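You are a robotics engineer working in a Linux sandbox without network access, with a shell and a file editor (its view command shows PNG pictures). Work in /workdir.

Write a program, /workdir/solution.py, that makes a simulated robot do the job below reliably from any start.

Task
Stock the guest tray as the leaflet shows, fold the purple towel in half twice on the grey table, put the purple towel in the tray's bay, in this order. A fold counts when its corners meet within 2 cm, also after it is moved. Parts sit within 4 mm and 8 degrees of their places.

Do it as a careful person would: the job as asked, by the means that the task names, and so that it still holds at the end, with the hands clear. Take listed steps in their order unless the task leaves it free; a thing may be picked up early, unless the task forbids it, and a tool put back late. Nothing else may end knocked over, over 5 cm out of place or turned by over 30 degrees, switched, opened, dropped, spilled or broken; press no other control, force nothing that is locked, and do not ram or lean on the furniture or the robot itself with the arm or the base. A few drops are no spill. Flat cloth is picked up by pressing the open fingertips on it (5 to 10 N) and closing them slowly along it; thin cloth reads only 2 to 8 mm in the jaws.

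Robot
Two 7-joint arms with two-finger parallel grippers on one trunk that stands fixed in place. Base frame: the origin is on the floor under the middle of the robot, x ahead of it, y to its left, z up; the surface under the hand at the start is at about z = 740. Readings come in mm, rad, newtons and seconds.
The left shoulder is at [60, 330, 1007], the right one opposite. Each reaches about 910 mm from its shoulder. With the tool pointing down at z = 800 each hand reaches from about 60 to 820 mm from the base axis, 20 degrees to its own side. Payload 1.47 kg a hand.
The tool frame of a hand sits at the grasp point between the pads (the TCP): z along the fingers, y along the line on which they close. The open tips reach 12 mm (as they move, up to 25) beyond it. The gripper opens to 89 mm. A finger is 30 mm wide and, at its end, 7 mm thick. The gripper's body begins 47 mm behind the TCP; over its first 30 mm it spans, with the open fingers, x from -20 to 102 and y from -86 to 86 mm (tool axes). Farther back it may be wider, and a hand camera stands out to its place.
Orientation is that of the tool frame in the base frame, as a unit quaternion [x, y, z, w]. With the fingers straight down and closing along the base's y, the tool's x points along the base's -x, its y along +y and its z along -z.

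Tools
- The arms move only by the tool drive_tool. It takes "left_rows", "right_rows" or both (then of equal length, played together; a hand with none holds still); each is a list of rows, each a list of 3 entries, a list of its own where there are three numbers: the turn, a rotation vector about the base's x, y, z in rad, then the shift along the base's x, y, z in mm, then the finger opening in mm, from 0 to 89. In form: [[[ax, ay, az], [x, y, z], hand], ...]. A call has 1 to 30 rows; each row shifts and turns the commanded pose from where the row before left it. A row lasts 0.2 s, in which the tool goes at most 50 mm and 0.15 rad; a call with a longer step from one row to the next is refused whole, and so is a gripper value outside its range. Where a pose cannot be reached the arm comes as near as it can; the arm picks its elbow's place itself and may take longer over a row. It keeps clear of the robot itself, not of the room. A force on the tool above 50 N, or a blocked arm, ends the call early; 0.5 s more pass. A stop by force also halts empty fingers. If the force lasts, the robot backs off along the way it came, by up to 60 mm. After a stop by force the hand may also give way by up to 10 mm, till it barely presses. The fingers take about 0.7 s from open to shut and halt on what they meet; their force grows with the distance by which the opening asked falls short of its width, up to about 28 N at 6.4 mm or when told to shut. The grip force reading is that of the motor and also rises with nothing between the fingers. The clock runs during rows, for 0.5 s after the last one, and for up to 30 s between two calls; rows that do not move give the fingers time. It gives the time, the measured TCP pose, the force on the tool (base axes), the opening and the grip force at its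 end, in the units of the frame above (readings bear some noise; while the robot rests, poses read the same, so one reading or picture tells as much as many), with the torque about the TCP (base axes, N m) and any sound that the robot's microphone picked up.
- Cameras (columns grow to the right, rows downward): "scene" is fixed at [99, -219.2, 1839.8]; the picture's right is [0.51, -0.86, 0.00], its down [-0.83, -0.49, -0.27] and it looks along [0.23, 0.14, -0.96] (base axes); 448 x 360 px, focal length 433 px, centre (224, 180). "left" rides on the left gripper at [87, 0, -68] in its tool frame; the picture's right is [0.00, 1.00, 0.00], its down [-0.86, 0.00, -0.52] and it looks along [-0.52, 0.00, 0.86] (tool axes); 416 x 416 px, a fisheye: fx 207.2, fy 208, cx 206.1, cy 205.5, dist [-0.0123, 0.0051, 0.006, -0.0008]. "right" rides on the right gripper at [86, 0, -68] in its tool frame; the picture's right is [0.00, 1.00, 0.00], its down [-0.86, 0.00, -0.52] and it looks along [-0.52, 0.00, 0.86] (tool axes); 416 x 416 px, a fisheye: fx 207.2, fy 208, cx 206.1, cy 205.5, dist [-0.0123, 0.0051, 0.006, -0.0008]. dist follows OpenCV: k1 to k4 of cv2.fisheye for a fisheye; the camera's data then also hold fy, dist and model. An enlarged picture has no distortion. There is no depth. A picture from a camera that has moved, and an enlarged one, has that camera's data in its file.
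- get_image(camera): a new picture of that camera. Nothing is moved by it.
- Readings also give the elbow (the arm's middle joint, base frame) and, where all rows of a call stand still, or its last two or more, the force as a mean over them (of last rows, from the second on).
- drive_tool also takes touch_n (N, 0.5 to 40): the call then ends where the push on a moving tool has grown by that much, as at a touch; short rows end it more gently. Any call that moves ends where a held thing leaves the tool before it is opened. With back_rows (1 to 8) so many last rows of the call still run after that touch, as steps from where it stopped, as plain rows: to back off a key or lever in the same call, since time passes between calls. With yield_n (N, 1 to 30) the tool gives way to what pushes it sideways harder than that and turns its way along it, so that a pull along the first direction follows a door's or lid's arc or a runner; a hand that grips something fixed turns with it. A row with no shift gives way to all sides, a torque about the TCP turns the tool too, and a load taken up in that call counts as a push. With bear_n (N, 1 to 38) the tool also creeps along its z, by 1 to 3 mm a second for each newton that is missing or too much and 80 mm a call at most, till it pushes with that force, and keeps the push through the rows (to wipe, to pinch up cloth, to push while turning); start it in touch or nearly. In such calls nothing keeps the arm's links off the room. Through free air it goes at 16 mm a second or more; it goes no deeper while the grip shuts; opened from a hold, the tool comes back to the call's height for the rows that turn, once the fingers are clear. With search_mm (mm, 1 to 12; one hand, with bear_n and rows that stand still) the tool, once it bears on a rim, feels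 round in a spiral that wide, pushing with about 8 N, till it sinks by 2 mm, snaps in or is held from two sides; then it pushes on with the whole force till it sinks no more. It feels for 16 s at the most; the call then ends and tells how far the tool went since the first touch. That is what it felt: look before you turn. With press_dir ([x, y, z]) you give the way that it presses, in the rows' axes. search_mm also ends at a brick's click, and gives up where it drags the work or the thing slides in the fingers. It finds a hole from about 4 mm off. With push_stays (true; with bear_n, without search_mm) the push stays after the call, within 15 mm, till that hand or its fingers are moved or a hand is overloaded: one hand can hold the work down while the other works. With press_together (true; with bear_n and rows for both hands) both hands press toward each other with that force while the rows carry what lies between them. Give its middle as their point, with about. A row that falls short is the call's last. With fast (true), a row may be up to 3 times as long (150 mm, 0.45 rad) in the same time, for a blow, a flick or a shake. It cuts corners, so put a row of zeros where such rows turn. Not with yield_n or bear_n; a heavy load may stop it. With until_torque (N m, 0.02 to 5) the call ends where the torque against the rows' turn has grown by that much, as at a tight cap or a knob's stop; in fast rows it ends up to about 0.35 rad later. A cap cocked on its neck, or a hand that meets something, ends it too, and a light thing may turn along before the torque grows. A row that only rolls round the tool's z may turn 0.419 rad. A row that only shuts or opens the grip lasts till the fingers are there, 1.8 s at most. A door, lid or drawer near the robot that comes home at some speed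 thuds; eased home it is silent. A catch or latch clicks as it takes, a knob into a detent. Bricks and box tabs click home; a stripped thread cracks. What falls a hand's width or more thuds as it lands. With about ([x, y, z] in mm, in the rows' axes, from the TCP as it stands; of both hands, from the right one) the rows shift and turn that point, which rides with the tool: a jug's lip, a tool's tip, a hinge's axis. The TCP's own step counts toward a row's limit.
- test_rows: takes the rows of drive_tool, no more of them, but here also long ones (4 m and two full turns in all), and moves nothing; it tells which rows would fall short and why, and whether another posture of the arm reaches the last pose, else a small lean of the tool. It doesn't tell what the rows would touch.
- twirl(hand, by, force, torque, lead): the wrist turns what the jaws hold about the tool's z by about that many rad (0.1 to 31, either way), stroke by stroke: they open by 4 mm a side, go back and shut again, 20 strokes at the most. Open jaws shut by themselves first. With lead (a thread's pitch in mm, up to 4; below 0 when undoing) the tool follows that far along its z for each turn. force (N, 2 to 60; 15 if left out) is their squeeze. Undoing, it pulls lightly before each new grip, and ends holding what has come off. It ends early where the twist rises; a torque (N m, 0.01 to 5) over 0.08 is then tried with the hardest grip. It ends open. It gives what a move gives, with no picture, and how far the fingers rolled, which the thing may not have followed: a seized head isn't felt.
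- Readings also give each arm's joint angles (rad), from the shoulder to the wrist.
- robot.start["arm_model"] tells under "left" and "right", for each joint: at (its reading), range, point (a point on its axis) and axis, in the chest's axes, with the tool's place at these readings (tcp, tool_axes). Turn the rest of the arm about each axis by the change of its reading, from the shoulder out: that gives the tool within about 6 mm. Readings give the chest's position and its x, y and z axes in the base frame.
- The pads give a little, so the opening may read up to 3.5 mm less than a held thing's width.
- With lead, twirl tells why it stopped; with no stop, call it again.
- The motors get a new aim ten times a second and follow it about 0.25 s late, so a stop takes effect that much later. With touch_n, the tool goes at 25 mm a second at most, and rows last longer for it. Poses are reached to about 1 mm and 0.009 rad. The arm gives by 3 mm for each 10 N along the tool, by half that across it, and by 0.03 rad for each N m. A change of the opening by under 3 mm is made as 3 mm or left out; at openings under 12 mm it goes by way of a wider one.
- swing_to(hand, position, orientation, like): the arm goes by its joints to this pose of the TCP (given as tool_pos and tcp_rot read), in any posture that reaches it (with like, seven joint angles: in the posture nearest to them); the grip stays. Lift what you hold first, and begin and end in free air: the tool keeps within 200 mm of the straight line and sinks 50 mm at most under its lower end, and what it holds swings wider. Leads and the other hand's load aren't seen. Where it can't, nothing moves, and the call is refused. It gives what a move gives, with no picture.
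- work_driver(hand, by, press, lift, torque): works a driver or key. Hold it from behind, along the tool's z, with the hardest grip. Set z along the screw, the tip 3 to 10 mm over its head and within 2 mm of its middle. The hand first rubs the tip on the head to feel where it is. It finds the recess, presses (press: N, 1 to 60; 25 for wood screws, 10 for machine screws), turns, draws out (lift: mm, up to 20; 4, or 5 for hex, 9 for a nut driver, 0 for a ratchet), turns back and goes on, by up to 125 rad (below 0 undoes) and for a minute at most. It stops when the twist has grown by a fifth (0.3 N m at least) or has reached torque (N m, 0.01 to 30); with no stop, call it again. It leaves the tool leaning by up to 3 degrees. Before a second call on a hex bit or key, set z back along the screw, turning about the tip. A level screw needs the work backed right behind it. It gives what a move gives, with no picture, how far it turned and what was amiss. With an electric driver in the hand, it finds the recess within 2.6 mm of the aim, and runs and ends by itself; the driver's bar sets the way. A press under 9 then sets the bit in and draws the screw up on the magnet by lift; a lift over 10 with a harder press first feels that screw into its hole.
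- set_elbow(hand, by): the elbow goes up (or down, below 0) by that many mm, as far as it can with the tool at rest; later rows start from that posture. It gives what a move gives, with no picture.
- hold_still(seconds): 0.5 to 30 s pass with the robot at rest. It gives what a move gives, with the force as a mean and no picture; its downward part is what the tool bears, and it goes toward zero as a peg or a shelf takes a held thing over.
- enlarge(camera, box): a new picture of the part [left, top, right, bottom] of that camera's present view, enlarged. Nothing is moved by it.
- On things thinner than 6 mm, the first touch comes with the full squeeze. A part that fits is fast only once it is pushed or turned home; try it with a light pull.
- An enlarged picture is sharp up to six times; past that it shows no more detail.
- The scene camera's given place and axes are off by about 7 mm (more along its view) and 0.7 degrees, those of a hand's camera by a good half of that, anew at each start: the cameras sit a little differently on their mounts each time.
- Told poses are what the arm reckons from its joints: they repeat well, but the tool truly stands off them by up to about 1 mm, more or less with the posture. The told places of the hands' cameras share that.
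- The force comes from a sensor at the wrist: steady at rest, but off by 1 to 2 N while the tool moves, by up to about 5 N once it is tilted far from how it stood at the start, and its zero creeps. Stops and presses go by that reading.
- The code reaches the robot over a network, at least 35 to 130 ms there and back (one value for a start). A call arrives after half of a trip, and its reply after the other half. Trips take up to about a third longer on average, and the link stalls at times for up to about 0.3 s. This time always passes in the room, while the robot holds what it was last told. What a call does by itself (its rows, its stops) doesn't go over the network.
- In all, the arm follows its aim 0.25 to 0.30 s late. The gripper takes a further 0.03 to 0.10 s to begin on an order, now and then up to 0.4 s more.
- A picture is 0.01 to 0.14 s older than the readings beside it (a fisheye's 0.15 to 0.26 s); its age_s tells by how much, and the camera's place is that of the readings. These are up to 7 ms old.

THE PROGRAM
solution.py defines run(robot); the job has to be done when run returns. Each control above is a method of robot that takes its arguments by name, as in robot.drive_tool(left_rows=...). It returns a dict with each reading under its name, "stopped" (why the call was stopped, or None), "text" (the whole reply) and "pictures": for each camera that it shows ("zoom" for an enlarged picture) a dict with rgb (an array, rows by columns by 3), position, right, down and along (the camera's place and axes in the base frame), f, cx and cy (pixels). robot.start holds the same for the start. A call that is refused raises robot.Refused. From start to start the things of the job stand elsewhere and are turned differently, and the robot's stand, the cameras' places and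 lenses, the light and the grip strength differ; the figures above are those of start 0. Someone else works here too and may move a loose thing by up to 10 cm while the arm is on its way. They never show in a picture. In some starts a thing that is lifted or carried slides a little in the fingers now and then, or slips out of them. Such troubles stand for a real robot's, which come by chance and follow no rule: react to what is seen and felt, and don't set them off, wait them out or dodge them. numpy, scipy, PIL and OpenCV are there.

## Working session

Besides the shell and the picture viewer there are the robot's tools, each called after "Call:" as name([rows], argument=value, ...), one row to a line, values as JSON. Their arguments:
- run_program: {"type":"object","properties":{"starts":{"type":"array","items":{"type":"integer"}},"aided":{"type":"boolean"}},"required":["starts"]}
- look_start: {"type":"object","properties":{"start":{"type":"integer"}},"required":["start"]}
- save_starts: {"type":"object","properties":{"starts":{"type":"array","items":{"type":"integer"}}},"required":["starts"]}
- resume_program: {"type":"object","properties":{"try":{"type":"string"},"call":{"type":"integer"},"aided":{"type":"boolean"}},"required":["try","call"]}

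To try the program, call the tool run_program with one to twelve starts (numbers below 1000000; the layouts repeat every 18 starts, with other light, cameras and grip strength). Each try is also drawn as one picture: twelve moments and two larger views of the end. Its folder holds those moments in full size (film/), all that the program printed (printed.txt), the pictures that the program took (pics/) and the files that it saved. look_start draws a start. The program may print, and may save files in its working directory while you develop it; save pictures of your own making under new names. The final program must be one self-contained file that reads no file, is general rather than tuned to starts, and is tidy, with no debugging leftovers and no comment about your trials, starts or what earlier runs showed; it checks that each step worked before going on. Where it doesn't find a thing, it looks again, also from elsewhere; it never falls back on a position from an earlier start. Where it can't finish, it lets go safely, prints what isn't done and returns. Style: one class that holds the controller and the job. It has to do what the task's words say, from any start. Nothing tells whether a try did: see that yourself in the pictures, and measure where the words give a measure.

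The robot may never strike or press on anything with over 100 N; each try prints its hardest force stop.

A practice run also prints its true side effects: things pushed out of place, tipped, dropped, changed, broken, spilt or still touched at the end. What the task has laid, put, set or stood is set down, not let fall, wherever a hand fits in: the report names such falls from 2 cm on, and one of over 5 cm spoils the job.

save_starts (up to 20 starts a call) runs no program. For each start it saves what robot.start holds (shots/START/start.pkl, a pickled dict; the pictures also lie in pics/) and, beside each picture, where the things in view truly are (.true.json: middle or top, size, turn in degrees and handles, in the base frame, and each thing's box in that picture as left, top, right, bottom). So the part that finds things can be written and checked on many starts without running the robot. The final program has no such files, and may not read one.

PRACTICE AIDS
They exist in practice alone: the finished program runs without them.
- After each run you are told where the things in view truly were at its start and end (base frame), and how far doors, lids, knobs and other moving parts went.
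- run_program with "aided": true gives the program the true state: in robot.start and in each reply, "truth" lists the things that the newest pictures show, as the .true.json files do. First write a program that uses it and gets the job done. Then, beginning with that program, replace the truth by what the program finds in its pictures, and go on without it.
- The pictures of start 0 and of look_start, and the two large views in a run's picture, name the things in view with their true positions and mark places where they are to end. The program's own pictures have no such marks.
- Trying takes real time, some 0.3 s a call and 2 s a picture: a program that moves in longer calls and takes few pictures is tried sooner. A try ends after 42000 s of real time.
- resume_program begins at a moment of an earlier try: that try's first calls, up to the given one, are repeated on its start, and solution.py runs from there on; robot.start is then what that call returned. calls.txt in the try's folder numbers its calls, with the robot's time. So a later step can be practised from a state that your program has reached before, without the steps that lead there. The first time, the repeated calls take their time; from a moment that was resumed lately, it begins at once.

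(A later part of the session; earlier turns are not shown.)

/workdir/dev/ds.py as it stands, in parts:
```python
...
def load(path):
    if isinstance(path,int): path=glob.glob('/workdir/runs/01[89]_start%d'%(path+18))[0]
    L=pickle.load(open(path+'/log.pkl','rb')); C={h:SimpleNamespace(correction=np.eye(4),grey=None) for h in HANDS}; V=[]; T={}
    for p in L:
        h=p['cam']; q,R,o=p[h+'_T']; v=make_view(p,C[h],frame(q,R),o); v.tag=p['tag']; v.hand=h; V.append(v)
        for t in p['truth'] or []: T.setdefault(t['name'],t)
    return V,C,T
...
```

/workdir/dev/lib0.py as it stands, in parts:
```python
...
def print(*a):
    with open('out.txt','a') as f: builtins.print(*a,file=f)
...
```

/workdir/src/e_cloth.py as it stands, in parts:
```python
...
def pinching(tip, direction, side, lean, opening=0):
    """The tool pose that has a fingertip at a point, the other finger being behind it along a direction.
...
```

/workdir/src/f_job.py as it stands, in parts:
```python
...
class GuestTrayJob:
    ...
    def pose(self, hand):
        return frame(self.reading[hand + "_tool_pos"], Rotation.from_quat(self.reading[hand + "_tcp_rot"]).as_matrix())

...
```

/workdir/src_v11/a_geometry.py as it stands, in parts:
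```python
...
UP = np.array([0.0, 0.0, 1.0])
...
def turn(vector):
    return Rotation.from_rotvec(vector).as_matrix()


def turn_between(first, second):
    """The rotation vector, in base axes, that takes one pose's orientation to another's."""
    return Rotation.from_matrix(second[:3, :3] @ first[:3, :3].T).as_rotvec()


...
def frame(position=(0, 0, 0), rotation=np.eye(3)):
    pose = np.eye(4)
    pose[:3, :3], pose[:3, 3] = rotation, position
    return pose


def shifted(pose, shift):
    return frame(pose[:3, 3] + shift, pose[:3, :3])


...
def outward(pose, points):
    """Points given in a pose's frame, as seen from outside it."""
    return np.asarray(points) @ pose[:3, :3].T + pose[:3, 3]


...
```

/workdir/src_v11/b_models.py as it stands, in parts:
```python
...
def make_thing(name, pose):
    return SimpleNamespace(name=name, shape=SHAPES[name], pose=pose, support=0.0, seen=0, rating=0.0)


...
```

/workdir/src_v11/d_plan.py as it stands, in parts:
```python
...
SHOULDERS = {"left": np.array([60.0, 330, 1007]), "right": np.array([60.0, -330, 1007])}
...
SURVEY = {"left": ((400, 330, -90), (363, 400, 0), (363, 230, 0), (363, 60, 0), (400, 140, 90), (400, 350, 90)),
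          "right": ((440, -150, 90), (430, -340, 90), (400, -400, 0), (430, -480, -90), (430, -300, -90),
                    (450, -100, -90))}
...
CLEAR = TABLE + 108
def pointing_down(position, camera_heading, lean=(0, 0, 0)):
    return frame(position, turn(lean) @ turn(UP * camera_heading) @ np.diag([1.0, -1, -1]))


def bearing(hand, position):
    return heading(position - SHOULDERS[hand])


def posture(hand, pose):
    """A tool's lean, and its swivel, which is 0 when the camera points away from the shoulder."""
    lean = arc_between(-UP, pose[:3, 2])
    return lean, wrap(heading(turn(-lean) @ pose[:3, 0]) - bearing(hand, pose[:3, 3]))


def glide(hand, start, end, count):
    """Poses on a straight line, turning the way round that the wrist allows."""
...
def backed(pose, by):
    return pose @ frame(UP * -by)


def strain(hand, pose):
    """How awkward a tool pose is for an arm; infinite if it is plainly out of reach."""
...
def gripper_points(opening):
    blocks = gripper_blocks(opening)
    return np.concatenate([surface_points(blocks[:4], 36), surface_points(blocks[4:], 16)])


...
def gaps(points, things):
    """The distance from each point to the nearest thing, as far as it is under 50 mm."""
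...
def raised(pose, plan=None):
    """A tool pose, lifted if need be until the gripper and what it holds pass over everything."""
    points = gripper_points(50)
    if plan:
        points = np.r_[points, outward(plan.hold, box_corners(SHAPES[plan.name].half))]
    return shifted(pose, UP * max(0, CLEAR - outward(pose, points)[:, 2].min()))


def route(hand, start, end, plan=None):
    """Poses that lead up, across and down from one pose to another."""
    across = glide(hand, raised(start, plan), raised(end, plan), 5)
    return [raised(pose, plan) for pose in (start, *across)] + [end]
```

Call:
run_program(starts=[3,15,13], aided=true)

```text
start 3: the program ran to its end; ended at 47 s after 34 calls; force stops 0; side effects: none; picture: runs/062_start3/film.png
truly, at the start (base frame, mm): bamboo guest tray middle [410.0, -400.0, 752.0], turned 61.0 degrees; white soap dish middle [412.0, 488.0, 758.0], turned 86.0 degrees; bamboo soap rack middle [403.0, 376.0, 753.0], turned -84.0 degrees; orange guest soap middle [320.0, 336.0, 762.0], turned 154.0 degrees; blue tooth mug middle [410.0, 281.0, 790.0], turned -84.0 degrees; green guest bottle middle [295.0, 434.0, 790.0], turned 158.0 degrees; pink guest bottle middle [343.0, 239.0, 790.0], turned 56.0 degrees; yellow guest bottle middle [440.0, 211.0, 790.0], turned -11.0 degrees; purple towel middle [443.0, 58.0, 744.0], its own corners [[267.0, 177.0, 751.0], [273.0, -70.0, 743.0], [614.0, -57.0, 752.0], [612.0, 184.0, 750.0]], 100% lying open; grey table top [645.0, 30.0, 740.0], turned -90.0 degrees; tray's bay top [383.0, -447.0, 747.0], turned 61.0 degrees; toiletries board middle [359.0, 336.0, 744.0], turned -84.0 degrees; guest tray leaflet middle [710.0, -20.0, 873.0], turned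 -90.0 degrees
truly, at the end (base frame, mm): bamboo guest tray middle [410.0, -400.0, 752.0], turned 61.0 degrees; white soap dish middle [412.0, 488.0, 758.0], turned 86.0 degrees; bamboo soap rack middle [403.0, 376.0, 753.0], turned -84.0 degrees; orange guest soap middle [320.0, 336.0, 762.0], turned 154.0 degrees; blue tooth mug middle [410.0, 281.0, 790.0], turned -84.0 degrees; green guest bottle middle [295.0, 434.0, 790.0], turned 158.0 degrees; pink guest bottle middle [343.0, 239.0, 790.0], turned 56.0 degrees; yellow guest bottle middle [440.0, 211.0, 790.0], turned -11.0 degrees; purple towel middle [443.0, 58.0, 744.0], its own corners [[267.0, 177.0, 751.0], [273.0, -70.0, 743.0], [614.0, -57.0, 752.0], [612.0, 184.0, 750.0]], 100% lying open; grey table top [645.0, 30.0, 740.0], turned -90.0 degrees; tray's bay top [383.0, -447.0, 747.0], turned 61.0 degrees; toiletries board middle [359.0, 336.0, 744.0], turned -84.0 degrees

start 15: the program ran to its end; ended at 63 s after 17 calls; force stops 0; side effects: none; picture: runs/062_start15/film.png
truly, at the start (base frame, mm): bamboo guest tray middle [405.0, -239.0, 752.0], turned -104.0 degrees; white soap dish middle [342.0, 504.0, 758.0], turned -149.0 degrees; bamboo soap rack middle [441.0, 434.0, 753.0], turned -74.0 degrees; orange guest soap middle [316.0, 405.0, 762.0], turned -2.0 degrees; blue tooth mug middle [387.0, 331.0, 790.0], turned 90.0 degrees; green guest bottle middle [324.0, 317.0, 790.0], turned -95.0 degrees; pink guest bottle middle [283.0, 254.0, 790.0], turned 4.0 degrees; yellow guest bottle middle [379.0, 185.0, 754.0], turned 177.0 degrees; purple towel middle [446.0, 14.0, 746.0], its own corners [[268.0, 132.0, 743.0], [287.0, -113.0, 756.0],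 [614.0, -101.0, 753.0], [613.0, 140.0, 753.0]], 97% lying open; grey table top [645.0, 30.0, 740.0], turned -90.0 degrees; tray's bay top [418.0, -187.0, 747.0], turned -104.0 degrees; toiletries board middle [360.0, 378.0, 744.0], turned -92.0 degrees; guest tray leaflet middle [710.0, -20.0, 873.0], turned -90.0 degrees
truly, at the end (base frame, mm): bamboo guest tray middle [405.0, -239.0, 752.0], turned -104.0 degrees; white soap dish middle [342.0, 504.0, 758.0], turned -149.0 degrees; bamboo soap rack middle [441.0, 434.0, 753.0], turned -74.0 degrees; orange guest soap middle [316.0, 405.0, 762.0], turned -2.0 degrees; blue tooth mug middle [387.0, 331.0, 790.0], turned 90.0 degrees; green guest bottle middle [324.0, 317.0, 790.0], turned -95.0 degrees; pink guest bottle middle [283.0, 254.0, 790.0], turned 4.0 degrees; yellow guest bottle middle [379.0, 185.0, 754.0], turned 177.0 degrees; purple towel middle [446.0, 14.0, 746.0], its own corners [[268.0, 132.0, 743.0], [287.0, -113.0, 756.0], [614.0, -101.0, 753.0], [613.0, 140.0, 753.0]], 97% lying open; grey table top [645.0, 30.0, 740.0], turned -90.0 degrees; tray's bay top [418.0, -187.0, 747.0], turned -104.0 degrees; toiletries board middle [360.0, 378.0, 744.0], turned -92.0 degrees

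start 13: the program ran to its end; ended at 60 s after 23 calls; force stops 0; side effects: none; picture: runs/062_start13/film.png
truly, at the start (base frame, mm): bamboo guest tray middle [399.0, -321.0, 752.0], turned 96.0 degrees; white soap dish middle [332.0, 475.0, 758.0], turned 3.0 degrees; bamboo soap rack middle [429.0, 415.0, 753.0], turned -178.0 degrees; orange guest soap middle [266.0, 397.0, 761.0], turned 0.0 degrees; blue tooth mug middle [406.0, 307.0, 790.0], turned -87.0 degrees; green guest bottle middle [488.0, 526.0, 754.0], turned 99.0 degrees; pink guest bottle middle [326.0, 275.0, 790.0], turned 137.0 degrees; yellow guest bottle middle [289.0, 220.0, 790.0], turned 34.0 degrees; purple towel middle [451.0, 50.0, 744.0], its own corners [[276.0, 173.0, 743.0], [279.0, -75.0, 743.0], [617.0, -68.0, 757.0], [618.0, 173.0, 760.0]], 100% lying open; grey table top [645.0, 30.0, 740.0], turned -90.0 degrees; tray's bay top [405.0, -375.0, 747.0], turned 96.0 degrees; toiletries board middle [358.0, 364.0, 744.0], turned -87.0 degrees; guest tray leaflet middle [710.0, -20.0, 873.0], turned -90.0 degrees
truly, at the end (base frame, mm): bamboo guest tray middle [399.0, -321.0, 752.0], turned 96.0 degrees; white soap dish middle [332.0, 475.0, 758.0], turned 3.0 degrees; bamboo soap rack middle [429.0, 415.0, 753.0], turned -178.0 degrees; orange guest soap middle [266.0, 397.0, 761.0], turned 0.0 degrees; blue tooth mug middle [406.0, 307.0, 790.0], turned -87.0 degrees; green guest bottle middle [488.0, 526.0, 754.0], turned 99.0 degrees; pink guest bottle middle [326.0, 275.0, 790.0], turned 137.0 degrees; yellow guest bottle middle [289.0, 220.0, 790.0], turned 34.0 degrees; purple towel middle [451.0, 50.0, 744.0], its own corners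 [[276.0, 173.0, 743.0], [279.0, -75.0, 743.0], [617.0, -68.0, 757.0], [618.0, 173.0, 760.0]], 100% lying open; grey table top [645.0, 30.0, 740.0], turned -90.0 degrees; tray's bay top [405.0, -375.0, 747.0], turned 96.0 degrees; guest tray leaflet middle [710.0, -20.0, 873.0], turned -90.0 degrees; toiletries board middle [358.0, 364.0, 744.0], turned -87.0 degrees
```

```bash
cd /workdir && for n in 3 15 13; do echo == $n; cat runs/062_start$n/joints.txt; done
```

```text
== 3
c2 t6 swing tool  400  289  999 q -0.53 -0.54  0.54  2.37  0.28  1.25 -1.71 elbow  -23  250 1282 bulge 395 397 
short calls -0.8
c3 t9 swing tool  299  400 1039 q -0.84 -0.88  0.36  2.48  0.27  1.51  0.43 elbow  -57  173 1231 bulge 291 453 
c4 t10 drive tool  315  345 1019 q -0.64 -0.87  0.40  2.52  0.30  1.46  0.20 elbow  -84  198 1231 bulge 332 424 
c5 t12 drive tool  329  290 1000 q -0.47 -0.82  0.46  2.54  0.34  1.38 -0.05 elbow  -92  226 1241 bulge 366 392 
c6 t13 drive tool  344  234  979 q -0.33 -0.72  0.54  2.53  0.35  1.27 -0.25 elbow  -81  253 1258 bulge 394 352 
c7 t14 drive tool  360  180  960 q -0.25 -0.57  0.62  2.48  0.35  1.16 -0.45 elbow  -49  270 1276 bulge 406 311 
c8 t15 drive tool  374  124  940 q -0.20 -0.38  0.72  2.40  0.28  1.05 -0.58 elbow   -4  282 1294 bulge 410 262 
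c9 t17 drive tool  389   69  920 q -0.17 -0.16  0.81  2.30  0.15  0.96 -0.70 elbow   56  291 1301 bulge 410 212 
c10 t18 drive tool  405   15  899 q -0.12  0.11  0.88  2.16 -0.12  0.92 -0.71 elbow  130  298 1294 bulge 406 151 
c11 t19 drive tool  390   71  919 q -0.23 -0.17  0.87  2.31  0.15  0.95 -0.70 elbow   52  287 1301 bulge 406 212 
c12 t20 drive tool  374  124  939 q -0.22 -0.39  0.74  2.40  0.30  1.05 -0.60 elbow   -5  279 1293 bulge 407 262 
c13 t21 drive tool  360  180  959 q -0.26 -0.57  0.64  2.48  0.35  1.16 -0.44 elbow  -49  267 1277 bulge 404 309 
c14 t22 drive tool  345  234  979 q -0.35 -0.72  0.55  2.53  0.37  1.27 -0.27 elbow  -80  249 1256 bulge 389 352 
c15 t24 drive tool  330  291 1000 q -0.50 -0.83  0.48  2.54  0.35  1.38 -0.05 elbow  -91  221 1240 bulge 360 391 
c16 t25 drive tool  314  344 1020 q -0.65 -0.88  0.41  2.52  0.31  1.46  0.19 elbow  -84  195 1230 bulge 327 422 
c17 t26 drive tool  300  400 1039 q -0.84 -0.88  0.36  2.48  0.28  1.51  0.43 elbow  -55  173 1231 bulge 291 454 
still
c18 t29 drive tool  299  400 1040 q -0.84 -0.88  0.37  2.48  0.28  1.52  0.43 elbow  -56  172 1231 bulge 290 453 
short calls 0.8
c19 t30 swing tool  299  400 1039 q -0.82 -0.88  0.35  2.48  0.27  1.51  0.44 elbow  -59  176 1232 bulge 296 454 
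c20 t31 drive tool  314  344 1020 q -0.69 -0.89  0.43  2.52  0.33  1.48  0.39 elbow  -78  188 1227 bulge 317 420 
c21 t32 drive tool  329  290  999 q -0.57 -0.86  0.53  2.54  0.40  1.41  0.35 elbow  -88  202 1232 bulge 338 384 
c22 t33 drive tool  345  235  980 q -0.52 -0.79  0.67  2.52  0.47  1.33  0.33 elbow  -81  213 1241 bulge 348 343 
c23 t34 drive tool  359  180  960 q -0.48 -0.68  0.80  2.47  0.50  1.23  0.35 elbow  -61  224 1258 bulge 356 301 
c24 t35 drive tool  374  124  940 q -0.52 -0.55  0.99  2.39  0.50  1.12  0.37 elbow  -30  229 1271 bulge 353 254 
c25 t36 drive tool  390   70  919 q -0.68 -0.37  1.26  2.28  0.42  1.02  0.47 elbow   20  234 1286 bulge 352 208 
c26 t37 drive tool  404   15  901 q -1.09 -0.30  1.76  2.15  0.37  0.96  0.52 elbow   61  220 1284 bulge 331 157 
c27 t38 drive tool  389   69  920 q -0.59 -0.33  1.20  2.30  0.37  0.99  0.50 elbow   24  247 1291 bulge 366 210 
c28 t40 drive tool  374  125  940 q -0.47 -0.51  0.94  2.39  0.45  1.11  0.41 elbow  -24  240 1278 bulge 366 258 
c29 t41 drive tool  360  180  960 q -0.45 -0.66  0.78  2.47  0.48  1.22  0.35 elbow  -58  231 1260 bulge 364 303 
c30 t42 drive tool  344  234  980 q -0.46 -0.77  0.62  2.52  0.44  1.31  0.35 elbow  -81  225 1246 bulge 362 347 
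c31 t43 drive tool  329  290 1000 q -0.54 -0.85  0.51  2.54  0.38  1.40  0.37 elbow  -89  210 1234 bulge 346 386 
c32 t44 drive tool  315  344 1020 q -0.64 -0.87  0.40  2.52  0.31  1.47  0.42 elbow  -82  198 1232 bulge 331 425 
c33 t45 drive tool  300  400 1040 q -0.77 -0.87  0.32  2.48  0.24  1.50  0.47 elbow  -65  185 1233 bulge 308 458 
still
c34 t47 drive tool  300  400 1039 q -0.77 -0.86  0.32  2.48  0.24  1.50  0.47 elbow  -63  187 1237 bulge 310 459 
== 15
c2 t6 swing tool  399  290 1000 q -0.52 -0.54  0.53  2.37  0.28  1.26 -1.72 elbow  -23  251 1282 bulge 396 398 
long calls -1.6
c3 t9 swing tool  299  400 1040 q -0.83 -0.88  0.36  2.48  0.27  1.51  0.43 elbow  -56  173 1230 bulge 292 453 
c4 t15 drive tool  405   15  899 q  0.08  0.09  0.67  2.15 -0.07  0.92 -1.55 elbow  126  292 1295 bulge 401 153 
c5 t21 drive tool  299  399 1040 q -0.82 -0.88  0.35  2.48  0.27  1.51  0.44 elbow  -58  175 1233 bulge 295 456 
c6 t27 drive tool  404   14  899 q  0.09  0.09  0.67  2.16 -0.07  0.91 -1.55 elbow  125  292 1295 bulge 401 153 
c7 t33 drive tool  300  401 1040 q -0.83 -0.87  0.35  2.48  0.27  1.51  0.44 elbow  -58  176 1233 bulge 295 456 
long calls 0
c8 t34 swing tool  300  400 1040 q -0.80 -0.87  0.34  2.48  0.26  1.51  0.45 elbow  -61  179 1234 bulge 300 456 
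c9 t38 drive tool  404   15  899 q -0.37  0.16  1.14  2.16 -0.19  0.92  0.14 elbow  142  311 1292 bulge 417 150 
c10 t42 drive tool  300  399 1039 q -0.84 -0.88  0.36  2.48  0.28  1.51  0.43 elbow  -57  173 1231 bulge 291 453 
c11 t47 drive tool  404   16  900 q -0.46  0.20  1.24  2.16 -0.24  0.93  0.18 elbow  148  318 1291 bulge 424 149 
c12 t51 drive tool  300  399 1039 q -0.86 -0.88  0.38  2.47  0.29  1.52  0.42 elbow  -53  170 1231 bulge 287 452 
long calls 1.6
c13 t52 swing tool  301  399 1039 q -0.83 -0.87  0.36  2.47  0.28  1.51  0.44 elbow  -56  173 1233 bulge 294 454 
c14 t55 drive tool  403   14  899 q -1.02 -0.66  1.59  2.12  0.74  1.13  1.06 elbow   10  149 1238 bulge 248 147 
c15 t58 drive tool  300  400 1040 q -0.81 -0.87  0.34  2.48  0.27  1.51  0.44 elbow  -59  178 1233 bulge 298 457 
c16 t60 drive tool  404   13  899 q -1.04 -0.63  1.61  2.10  0.71  1.13  1.08 elbow   17  151 1242 bulge 253 145 
c17 t63 drive tool  300  401 1039 q -0.79 -0.87  0.33  2.48  0.26  1.51  0.46 elbow  -61  181 1235 bulge 304 459 
== 13
c2 t7 swing tool  400  289 1000 q -0.52 -0.54  0.53  2.37  0.28  1.25 -1.71 elbow  -24  250 1282 bulge 395 398 
turn on the spot (440, 320, 880)
c3 t9 swing tool  439  320  880 q -0.92 -0.29  0.93  2.49  0.31  0.85 -0.24 elbow   61  261 1296 bulge 407 420 
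c4 t12 drive tool  441  320  880 q -1.20 -0.45  1.19  2.46  0.53  0.93  0.99 elbow   64  209 1279 bulge 347 402 
c5 t17 drive tool  439  320  880 q -0.68 -0.23  0.70  2.49  0.19  0.83 -1.55 elbow   60  287 1301 bulge 435 428 
c6 t20 drive tool  439  320  879 q -0.92 -0.29  0.93  2.49  0.31  0.85 -0.24 elbow   60  262 1297 bulge 407 421 
down and up
c7 t21 drive tool  440  319  850 q -0.95 -0.19  0.99  2.53  0.25  0.74 -0.18 elbow   80  282 1300 bulge 430 427 
c8 t23 drive tool  440  320 1010 q -0.88 -0.48  0.76  2.24  0.34  1.28 -0.30 elbow   23  229 1284 bulge 368 415 
still
c9 t25 drive tool  440  320 1010 q -0.88 -0.48  0.76  2.23  0.34  1.28 -0.30 elbow   24  229 1285 bulge 369 415 
turn on the spot (300, 300, 880)
c10 t27 swing tool  299  300  880 q -0.59 -0.95  0.73  2.88  0.63  1.15 -0.52 elbow  -99  181 1210 bulge 307 381 
c11 t30 drive tool  300  298  880 q -0.83 -1.17  0.93  2.85  0.85  1.35  0.68 elbow  -84  112 1150 bulge 206 354 
c12 t34 drive tool  300  301  879 q -0.31 -0.80  0.46  2.90  0.38  1.03 -1.71 elbow -102  254 1244 bulge 396 404 
c13 t37 drive tool  300  299  880 q -0.59 -0.95  0.74  2.88  0.63  1.15 -0.52 elbow  -99  181 1209 bulge 306 379 
down and up
c14 t38 drive tool  300  299  849 q -0.58 -0.87  0.81  2.93  0.69  1.03 -0.52 elbow  -85  189 1224 bulge 314 379 
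c15 t40 drive tool  299  300 1009 q -0.65 -1.01  0.51  2.57  0.43  1.53 -0.50 elbow -104  174 1201 bulge 301 382 
still
c16 t42 drive tool  299  300 1009 q -0.65 -1.01  0.52  2.57  0.43  1.53 -0.50 elbow -102  173 1201 bulge 301 382 
turn on the spot (405, 15, 880)
c17 t45 swing tool  404   15  880 q  0.17  0.12  0.58  2.18 -0.09  0.86  0.07 elbow  132  288 1292 bulge 397 152 
c18 t47 drive tool  405   15  880 q  0.27  0.12  0.48  2.18 -0.07  0.86  1.45 elbow  129  285 1293 bulge 395 153 
c19 t52 drive tool  405   15  879 q  0.11  0.13  0.64  2.18 -0.10  0.87 -1.33 elbow  136  290 1292 bulge 399 153 
c20 t55 drive tool  404   14  880 q  0.22  0.12  0.53  2.19 -0.08  0.85  0.07 elbow  131  286 1293 bulge 396 153 
down and up
c21 t56 drive tool  404   15  850 q  0.23  0.17  0.52  2.22 -0.13  0.78  0.10 elbow  147  283 1287 bulge 392 151 
c22 t58 drive tool  405   15 1009 q  0.21 -0.04  0.53  1.96  0.02  1.22 -0.01 elbow   87  296 1301 bulge 408 154 
still
c23 t60 drive tool  404   15 1010 q  0.21 -0.04  0.53  1.96  0.02  1.22 -0.01 elbow   87  296 1301 bulge 408 154 
```

```bash
cd /workdir && cat > dev/arm.py <<'E'
import pickle,numpy as np,glob
exec(''.join(open(f).read() for f in sorted(glob.glob('/workdir/src/[a-e]_*.py'))))
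np.set_printoptions(precision=2,suppress=True,linewidth=200)
M=pickle.load(open('/workdir/shots/3/start.pkl','rb'))['arm_model']
def rot(a,t):
    K=np.array([[0,-a[2],a[1]],[a[2],0,-a[0]],[-a[1],a[0],0]]); return np.eye(3)+np.sin(t)*K+(1-np.cos(t))*K@K
def fk(q,m=M['left']):
    P=np.array(m['point']+[m['tcp']],float); A=np.array(m['axis'],float); A/=np.linalg.norm(A,axis=1)[:,None]; R=np.array(m['tool_axes']).T
    for i in range(7):
        r=rot(A[i],q[i]-m['at'][i]); P[i+1:]=(P[i+1:]-P[i])@r.T+P[i]; A[i+1:]=A[i+1:]@r.T; R=r@R
    P=P+[0,0,1007]; return frame(P[7],R),P,A
def jac(q):
    T,P,A=fk(q); return T,np.r_[np.cross(A,P[7]-P[:7]).T/1000,A.T]
def step(q,goal,like=None,n=3):
    for _ in range(n):
        T,J=jac(q); e=np.r_[(goal-T)[:3,3]/1000,turn_between(T,goal)]; Ji=J.T@np.linalg.inv(J@J.T+1e-5*np.eye(6)); d=Ji@e
        if like is not None: d+=0.5*(np.eye(7)-Ji@J)@(like-q)
        q=q+d*min(1,0.4/np.abs(d).max())
    return q
def info(q):
    T,P,A=fk(q); arm=turn(UP*bearing('left',backed(T,250)[:3,3]))
    return P[3],(P[3]+150*A[3])[1],(P[5]+120*A[5])[1],(SHOULDERS['left']-P[3])@arm[:,1]
def drive(q,poses):
    worst=0
    for p in poses:
        T=fk(q)[0]; w=turn_between(T,p); d=(p-T)[:3,3]; n=1+int(max(np.linalg.norm(w)/.12,np.linalg.norm(d)/25))
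        for k in range(1,n+1):
            q=step(q,frame(T[:3,3]+d*k/n,turn(w*k/n)@T[:3,:3]),n=2); worst=max(worst,info(q)[1])
    return q,worst
def at(x,y,z,sw): return pointing_down((x,y,z),bearing('left',np.array([x,y,z]))+sw)
E
cat > dev/t31.py <<'E'
exec(open('/workdir/dev/arm.py').read())
park=pointing_down((300,400,1040),np.radians(60))
for sw in(-1.6,-.8,0,.8,1.6):
    q=np.array([-0.83,-0.88,0.36,2.48,0.27,1.51,0.43])
    for g in(at(405,15,900,sw),park):
        q,w=drive(q,glide('left',fk(q)[0],g,5)); print(sw,q,np.r_[info(q)].round(),round(w))
q=np.array([-0.92,-0.29,0.93,2.49,0.31,0.85,-0.24])
for sw in(1.4,-1.4,0):
    q,w=drive(q,glide('left',fk(q)[0],at(440,320,880,sw),2)); print(sw,q,np.r_[info(q)].round(),round(w))
E
python3 dev/t31.py
```

```text
-1.6 [ 0.05  0.09  0.71  2.16 -0.08  0.91 -1.54] [ 125.  293. 1295.  402.  153.  -17.] 429
-1.6 [-0.84 -0.88  0.36  2.48  0.28  1.51  0.43] [ -57.  173. 1232.  292.  454.  118.] 428
-0.8 [-0.17  0.12  0.93  2.16 -0.12  0.92 -0.71] [ 132.  300. 1294.  408.  152.  -26.] 409
-0.8 [-0.87 -0.89  0.38  2.47  0.29  1.52  0.41] [ -52.  167. 1229.  284.  451.  125.] 409
0 [-0.46  0.21  1.25  2.15 -0.25  0.93  0.19] [ 152.  321. 1290.  425.  148.  -55.] 425
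0 [-0.94 -0.91  0.42  2.47  0.33  1.54  0.37] [ -43.  155. 1225.  266.  446.  139.] 415
0.8 [-1.1  -0.31  1.77  2.15  0.37  0.96  0.52] [  61.  218. 1283.  329.  156.   82.] 348
0.8 [-0.76 -0.86  0.31  2.48  0.23  1.5   0.48] [ -67.  189. 1236.  313.  461.  100.] 374
1.6 [-1.03 -0.65  1.6   2.11  0.73  1.13  1.07] [  14.  151. 1240.  252.  148.  163.] 315
1.6 [-0.8  -0.87  0.34  2.48  0.25  1.51  0.46] [ -62.  181. 1234.  303.  457.  109.] 325
1.4 [-1.17 -0.44  1.17  2.47  0.51  0.92  1.  ] [  64.  214. 1281.  352.  404.  116.] 405
-1.4 [-0.7  -0.23  0.72  2.49  0.2   0.83 -1.56] [  61.  286. 1301.  434.  429.   44.] 434
0 [-0.91 -0.28  0.92  2.49  0.3   0.85 -0.23] [  61.  264. 1297.  410.  422.   66.] 433
```

```bash
cd /workdir && cat > dev/t32.py <<'E'
exec(open('/workdir/dev/arm.py').read())
import sys
from multiprocessing import Pool
def like(pose,s):
    st=np.clip((np.linalg.norm((backed(pose,250)[:3,3]-SHOULDERS['left'])[:2])-360)/200,-.5,1.3); b=bearing('left',pose[:3,3]); sw=posture('left',pose)[1]
    if not s: st=max(st,0); return np.array([-b-.8,1.2*st-.4,.8,2.3-.9*st,.15-.6*st,1.2,sw])
    f=0.75*st-.25; q3=np.arctan2(s,-f)
    return np.array([-b-q3,-np.hypot(f,s),q3,2.3-.9*st,s,1.2,sw])
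def swing(q,pose,s):
    l=like(pose,s); q2=step(step(l,pose,l,25),pose); 
    return q2,max(info(q+(q2-q)*t)[1] for t in np.linspace(0,1,12))
def run(a):
    seed,s,thr=a; r=np.random.default_rng(seed); wall=r.choice([468,516,564,612,664]); park=pointing_down((300,min(480,wall-130),1040),np.radians(60))
    q,_=swing(np.zeros(7),park,s); out=[]; n=0; lo=[]
    for k in range(6):
        seq=[at(r.uniform(270,500),r.uniform(150,wall-110),830,r.uniform(-2.3,2.3)),at(r.uniform(330,500),r.uniform(-100,150),800,r.uniform(-2.3,2.3)),park] if k<5 else [pointing_down((r.uniform(340,500),r.uniform(50,200),935),np.pi/2),park]
        for g in seq:
            w=0; ok=info(q)[3]>thr if s else (info(q)[3]>45 or q[1]>0 and q[2]>.6)
            if not ok: q,w=drive(q,[shifted(raised(fk(q)[0]),UP*30)]); q,w2=swing(q,fk(q)[0],s); w=max(w,w2); n+=1
            q,w2=drive(q,route('left',fk(q)[0],g)); out.append([max(w,w2),info(q)[3],*q,info(q)[0][1],info(q)[0][2]])
    return np.array(out),n
if __name__=='__main__':
  with Pool(8) as p:
    for s,thr in((0,0),(.4,60),(.55,70),(.55,110),(.7,70),(.7,120)):
        R=p.map(run,[(i,s,thr) for i in range(24)]); O=np.concatenate([r[0] for r in R])
        print(s,thr,'bulge',np.percentile(O[:,0],[50,90,99,100]).round(),'tuck',np.percentile(O[:,1],[0,5,50,95,100]).round(),'swings',np.mean([r[1] for r in R]),'\n   qmin',O[:,2:].min(0),'\n   qmax',O[:,2:].max(0))
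E
nproc; time OMP_NUM_THREADS=1 python3 dev/t32.py
```

```text
2
0 0 bulge [419. 653. 663. 663.] tuck [-297. -269.   77.  231.  283.] swings 1.5416666666666667 
   qmin [ -2.78  -1.4   -0.21   1.63  -1.42   0.54  -2.42  49.84 996.93] 
   qmax [   0.25    1.66    2.98    3.09    1.24    1.96    2.86  623.57 1304.68]
0.4 60 bulge [319. 510. 633. 650.] tuck [-229. -111.  154.  262.  297.] swings 3.5 
   qmin [ -2.87  -1.66  -0.16   1.6   -0.79   0.54  -2.73  42.29 995.02] 
   qmax [   0.32    1.13    2.77    3.09    1.42    1.88    1.75  553.32 1304.63]
0.55 70 bulge [275. 483. 626. 633.] tuck [-216.  -42.  187.  275.  296.] swings 2.25 
   qmin [ -2.84  -1.74  -0.02   1.59  -0.75   0.54  -2.79  35.78 972.38] 
   qmax [   0.17    1.      2.67    3.09    1.51    2.      1.59  478.34 1304.5 ]
0.55 110 bulge [263. 465. 588. 634.] tuck [-210.    1.  189.  275.  296.] swings 2.9583333333333335 
   qmin [ -2.74  -1.74  -0.     1.59  -0.6    0.54  -2.79  35.78 972.38] 
   qmax [   0.17    1.03    2.54    3.09    1.51    2.      1.5   485.02 1304.5 ]
0.7 70 bulge [240. 474. 613. 632.] tuck [-205.   -0.  205.  281.  297.] swings 1.8333333333333333 
   qmin [ -2.98  -1.82   0.13   1.58  -0.85   0.59  -2.82  33.55 950.35] 
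   qmax [   0.04    1.01    2.65    3.08    1.61    2.17    1.45  485.65 1304.25]
0.7 120 bulge [227. 447. 527. 544.] tuck [-120.   15.  209.  281.  297.] swings 2.25 
   qmin [ -2.29  -1.82   0.13   1.58  -0.66   0.59  -2.86  33.42 950.35] 
   qmax [   0.04    0.54    2.45    3.08    1.61    2.17    1.45  411.01 1304.25]
real	0m45.214s
user	1m29.076s
sys	0m0.121s
```

```bash
cd /workdir && cat > dev/t33.py <<'E'
exec(open('/workdir/dev/t32.py').read().split('def run')[0])
G=gripper_points(50)
def run(a):
    seed,s=a; r=np.random.default_rng(seed); wall=r.choice([468,516,564,612,664]); park=pointing_down((300,min(480,wall-130),1040),np.radians(60))
    q,_=swing(np.zeros(7),park,s); out=[]
    def lean(p): v=r.normal(size=3)*[1,1,0]*r.choice([0,0,.2]); return frame(p[:3,3],turn(v)@p[:3,:3])
    for k in range(6):
        seq=[lean(at(r.uniform(270,530),r.uniform(150,wall-110),800,r.uniform(-2.5,2.5))),lean(at(r.uniform(330,500),r.uniform(-130,150),800,r.uniform(-2.5,2.5))),park] if k<5 else [pointing_down((r.uniform(340,500),r.uniform(50,200),935),np.pi/2),park]
        for g in seq:
            if not np.isfinite(strain('left',g)): continue
            a=shifted(raised(fk(q)[0]),UP*30); b=shifted(raised(g),UP*30)
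            q,w=drive(q,[a]); q2,w2=swing(q,b,s); Q=[q+(q2-q)*t for t in np.linspace(0,1,15)]; T=[fk(x)[0] for x in Q]
            pts=np.array([outward(t,G) for t in T]); wr=np.array([info(x)[2] for x in Q]); tk=info(q2)[3]
            lf=make_thing('leaflet',frame([615,-20,740]))
            q,w3=drive(q2,[g]); out.append([max(w,w2,w3),tk,pts[...,2].min()-CLEAR,pts[...,1].max()-pts[[0,-1],:,1].max(),wr.max()-wr[[0,-1]].max(),wr.max()-wall,pts[...,1].max()-wall,gaps(pts.reshape(-1,3),[lf]).min(),np.abs(fk(q2)[0]-b).max(),*q])
    return np.array(out)
if __name__=='__main__':
  with Pool(2) as p:
    for s in(.3,.45):
        O=np.concatenate(p.map(run,[(i,s) for i in range(24)])); print(s)
        for i,n in enumerate('bulge tuck low ygrow wristgrow wristwall gripwall leaflet err q1 q2 q3 q4 q5 q6 q7'.split()): print('  ',n,np.percentile(O[:,i],[0,1,10,50,90,99,100]).round(2))
E
time OMP_NUM_THREADS=1 python3 dev/t33.py
```

```text
0.3
   bulge [292.26 292.78 328.87 414.3  459.27 557.72 569.  ]
   tuck [-20.01  19.76  44.29  82.85  89.3  124.11 135.28]
   low [-64.38 -31.44   4.62  29.73  54.37  94.15  94.15]
   ygrow [ 0.    0.    0.    0.    0.    9.65 21.07]
   wristgrow [0.   0.   0.   0.   0.   5.2  8.87]
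   wristwall [-366.45 -352.27 -223.2  -102.72  -34.38  -21.35   31.62]
   gripwall [-441.51 -404.12 -253.06  -74.72  -34.17  -15.34   23.99]
   leaflet [50. 50. 50. 50. 50. 50. 50.]
   err [0. 0. 0. 0. 0. 0. 0.]
   q1 [-2.81 -2.5  -1.95 -1.02 -0.42  0.06  0.52]
   q2 [-0.89 -0.88 -0.8  -0.48 -0.12  0.24  0.33]
   q3 [-0.65  0.25  0.28  0.86  2.46  2.72  2.79]
   q4 [1.23 1.67 2.04 2.41 2.76 3.   3.1 ]
   q5 [-0.42 -0.3   0.13  0.22  0.54  0.75  1.  ]
   q6 [-0.15  0.08  0.54  0.8   1.47  1.51  1.51]
   q7 [-2.8  -2.6  -1.99  0.24  1.76  2.21  2.52]
0.45
   bulge [257.09 271.07 307.44 377.04 429.65 514.97 551.12]
   tuck [ 42.28  56.05  79.41 114.58 119.31 155.68 168.91]
   low [-32.04  -2.85  18.58  30.    94.15  94.15  94.15]
   ygrow [ 0.    0.    0.    0.    0.    9.36 18.06]
   wristgrow [0.   0.   0.   0.   0.   5.49 7.27]
   wristwall [-373.32 -357.67 -230.33 -116.05  -44.97  -36.07  -27.19]
   gripwall [-441.51 -404.13 -253.05  -74.9   -34.17  -18.37   23.99]
   leaflet [50. 50. 50. 50. 50. 50. 50.]
   err [0. 0. 0. 0. 0. 0. 0.]
   q1 [-2.72 -2.5  -1.87 -1.19 -0.57 -0.25  0.04]
   q2 [-0.93 -0.91 -0.84 -0.56 -0.23 -0.04  0.33]
   q3 [0.18 0.34 0.38 1.1  2.29 2.54 2.62]
   q4 [1.22 1.66 2.03 2.41 2.75 2.98 3.08]
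   q5 [0.03 0.17 0.27 0.39 0.64 0.83 1.83]
   q6 [-0.08  0.08  0.56  0.85  1.49  1.53  1.53]
   q7 [-2.86 -2.77 -2.09  0.15  1.68  2.11  2.33]
real	0m15.422s
user	0m29.747s
sys	0m0.228s
```

```bash
cd /workdir && cat > dev/t34.py <<'E'
exec(open('/workdir/dev/t32.py').read().split('def run')[0])
for s in(0,.45,.55):
  for wall in(468,664):
    st=lambda x,y,a,z: pointing_down((x,min(y,wall-130),z),np.radians(a))
    q,_=swing(np.zeros(7),st(*SURVEY['left'][0],935),s); print('survey',s,wall)
    for x in SURVEY['left']:
        q,w=drive(q,glide('left',fk(q)[0],st(*x,935),3)); print('  ',q,np.r_[info(q)].round(),round(w))
  for far,near in(((580,150),(320,150)),((540,100),(280,100)),((580,40),(320,40))):
    a=pinching(np.r_[far,749],-np.eye(3)[0],-1,0,45); q,_=swing(np.zeros(7),shifted(a,UP*140),s); q,w=drive(q,[a]); print('fold',q,np.r_[info(q)].round(),round(w))
    S,E=np.r_[far,745.],np.r_[near,757.]
    q,w=drive(q,[pinching(S+(E-S)*(1-np.cos(t))/2+UP*95*np.sin(t),-np.eye(3)[0],-1,-.1*t/np.pi) for t in np.linspace(0,np.pi,11)[1:]]); print('    ',q,np.r_[info(q)].round(),round(w))
E
time OMP_NUM_THREADS=1 python3 dev/t34.py
```

```text
survey 0 468
   [-0.69 -0.51  0.63  2.52  0.34  1.06 -1.86] [  -2.  239. 1284.  382.  424.   91.] 382
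   [-0.96 -0.81  0.81  2.6   0.59  1.23 -0.55] [ -18.  155. 1235.  275.  400.  173.] 376
   [-0.81 -0.9   0.95  2.54  0.72  1.31 -0.31] [ -54.  148. 1213.  263.  321.  209.] 273
   [-0.81 -0.89  1.25  2.26  0.86  1.36  0.05] [ -55.  138. 1203.  235.  183.  220.] 262
   [-1.07 -1.14  1.19  2.29  1.    1.55  1.27] [ -20.   80. 1148.  158.  233.  257.] 230
   [-1.33 -0.99  1.06  2.46  0.84  1.4   0.83] [  50.   94. 1189.  181.  375.  235.] 181
survey 0 664
   [-0.69 -0.51  0.63  2.52  0.34  1.06 -1.86] [  -2.  239. 1284.  382.  424.   91.] 382
   [-1.06 -0.71  0.74  2.59  0.5   1.17 -0.67] [  12.  171. 1254.  292.  447.  144.] 377
   [-0.81 -0.89  0.95  2.54  0.72  1.31 -0.31] [ -54.  149. 1214.  265.  321.  207.] 286
   [-0.8  -0.89  1.25  2.26  0.85  1.36  0.05] [ -55.  139. 1204.  236.  184.  219.] 264
   [-1.07 -1.13  1.19  2.29  1.    1.55  1.28] [ -20.   81. 1149.  159.  233.  257.] 231
   [-1.36 -0.97  1.06  2.46  0.82  1.38  0.8 ] [  56.   98. 1193.  186.  384.  231.] 186
fold [-0.32  0.76  0.75  1.77 -0.66  0.87  2.31] [ 290.  368. 1192.  496.  290. -109.] 496
     [-0.47 -0.34  1.27  2.84  0.66  0.41  1.76] [   9.  248. 1289.  349.  282.   95.] 502
fold [-0.22  0.69  0.72  1.86 -0.62  0.82  2.4 ] [ 280.  343. 1207.  469.  237. -103.] 470
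     [-0.29 -0.33  1.29  2.82  0.59  0.42  2.02] [  -3.  259. 1289.  338.  241.   94.] 473
fold [-0.11  0.93  0.81  1.54 -0.75  1.01  2.48] [ 319.  321. 1154.  431.  174. -114.] 432
     [-0.22  0.17  1.04  2.58 -0.51  0.45  2.84] [ 143.  302. 1291.  405.  149.  -48.] 455
survey 0.45 468
   [-0.87 -0.58  0.78  2.51  0.45  1.11 -1.95] [   4.  207. 1272.  343.  413.  123.] 343
   [-1.11 -0.94  0.9   2.59  0.71  1.33 -0.66] [  -1.  117. 1206.  221.  386.  211.] 336
   [-0.94 -1.05  1.01  2.52  0.83  1.43 -0.42] [ -46.  110. 1178.  209.  309.  242.] 218
   [-0.89 -1.08  1.23  2.24  0.99  1.51 -0.05] [ -60.  105. 1160.  188.  176.  248.] 208
   [-1.14 -1.29  1.17  2.27  1.09  1.68  1.21] [ -11.   60. 1109.  119.  226.  271.] 183
   [-1.43 -1.14  1.08  2.45  0.93  1.52  0.74] [  70.   70. 1152.  135.  363.  260.] 135
survey 0.45 664
   [-0.87 -0.58  0.78  2.51  0.45  1.11 -1.95] [   4.  207. 1272.  343.  413.  123.] 343
   [-1.23 -0.83  0.87  2.58  0.63  1.25 -0.79] [  34.  134. 1230.  239.  431.  185.] 337
   [-0.94 -1.05  1.01  2.52  0.83  1.43 -0.42] [ -46.  111. 1178.  210.  309.  241.] 233
   [-0.89 -1.08  1.23  2.24  0.99  1.51 -0.05] [ -60.  105. 1161.  188.  176.  248.] 209
   [-1.14 -1.28  1.17  2.27  1.09  1.68  1.21] [ -11.   60. 1110.  120.  226.  270.] 184
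   [-1.46 -1.12  1.08  2.45  0.92  1.51  0.72] [  77.   73. 1156.  138.  371.  257.] 138
fold [-2.26 -0.72  2.5   1.78  0.56  0.83  1.54] [ 227.  178. 1201.  307.  267.   92.] 339
     [-1.81  0.18  2.35  2.85 -0.51  0.38  2.59] [  92.  355. 1302.  482.  278.  -40.] 525
fold [-2.1  -0.68  2.45  1.87  0.58  0.81  1.62] [ 197.  160. 1210.  283.  224.   97.] 325
     [-1.57  0.17  2.33  2.83 -0.51  0.4   2.8 ] [  98.  344. 1302.  451.  212.  -38.] 504
fold [-2.21 -0.82  2.58  1.56  0.51  0.91  1.76] [ 228.  151. 1175.  271.  172.   78.] 300
     [-1.53 -0.1   2.41  2.61 -0.02  0.4   2.48] [  92.  259. 1294.  354.  174.   19.] 406
survey 0.55 468
   [-0.95 -0.63  0.85  2.51  0.51  1.14 -2.01] [   8.  188. 1264.  320.  406.  142.] 320
   [-1.17 -1.01  0.94  2.58  0.77  1.39 -0.72] [   9.  100. 1189.  194.  378.  228.] 312
   [-0.99 -1.12  1.02  2.51  0.88  1.5  -0.47] [ -40.   94. 1158.  183.  303.  255.] 191
   [-0.92 -1.17  1.22  2.23  1.04  1.58 -0.09] [ -59.   91. 1139.  167.  173.  258.] 182
   [-1.17 -1.35  1.15  2.27  1.13  1.74  1.19] [  -5.   52. 1092.  103.  223.  274.] 162
   [-1.47 -1.21  1.08  2.44  0.97  1.58  0.71] [  80.   62. 1134.  115.  358.  269.] 115
survey 0.55 664
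   [-0.95 -0.63  0.85  2.51  0.51  1.14 -2.01] [   8.  188. 1264.  320.  406.  142.] 320
   [-1.31 -0.9   0.91  2.57  0.7   1.3  -0.85] [  46.  117. 1214.  212.  423.  204.] 313
   [-0.99 -1.12  1.02  2.51  0.88  1.49 -0.47] [ -40.   94. 1159.  183.  303.  255.] 205
   [-0.92 -1.17  1.22  2.23  1.04  1.58 -0.08] [ -59.   91. 1139.  167.  173.  257.] 183
   [-1.17 -1.35  1.15  2.27  1.13  1.74  1.19] [  -5.   52. 1092.  103.  223.  274.] 163
   [-1.5  -1.19  1.08  2.44  0.96  1.57  0.68] [  88.   64. 1138.  118.  366.  267.] 118
fold [-2.19 -0.76  2.4   1.77  0.66  0.87  1.48] [ 222.  163. 1192.  286.  263.  108.] 320
     [-1.63  0.22  2.15  2.84 -0.63  0.41  2.67] [ 102.  369. 1299.  496.  272.  -56.] 542
fold [-2.02 -0.73  2.36  1.86  0.68  0.85  1.56] [ 190.  145. 1201.  263.  219.  114.] 306
     [-1.36  0.21  2.1   2.82 -0.64  0.43  2.89] [ 112.  356. 1299.  465.  203.  -57.] 521
fold [-2.14 -0.86  2.48  1.55  0.61  0.95  1.71] [ 221.  138. 1168.  253.  169.   93.] 284
     [-1.29 -0.14  2.19  2.61  0.08  0.4   2.4 ] [  82.  251. 1293.  343.  177.   33.] 409
real	0m1.363s
user	0m1.327s
sys	0m0.036s
```

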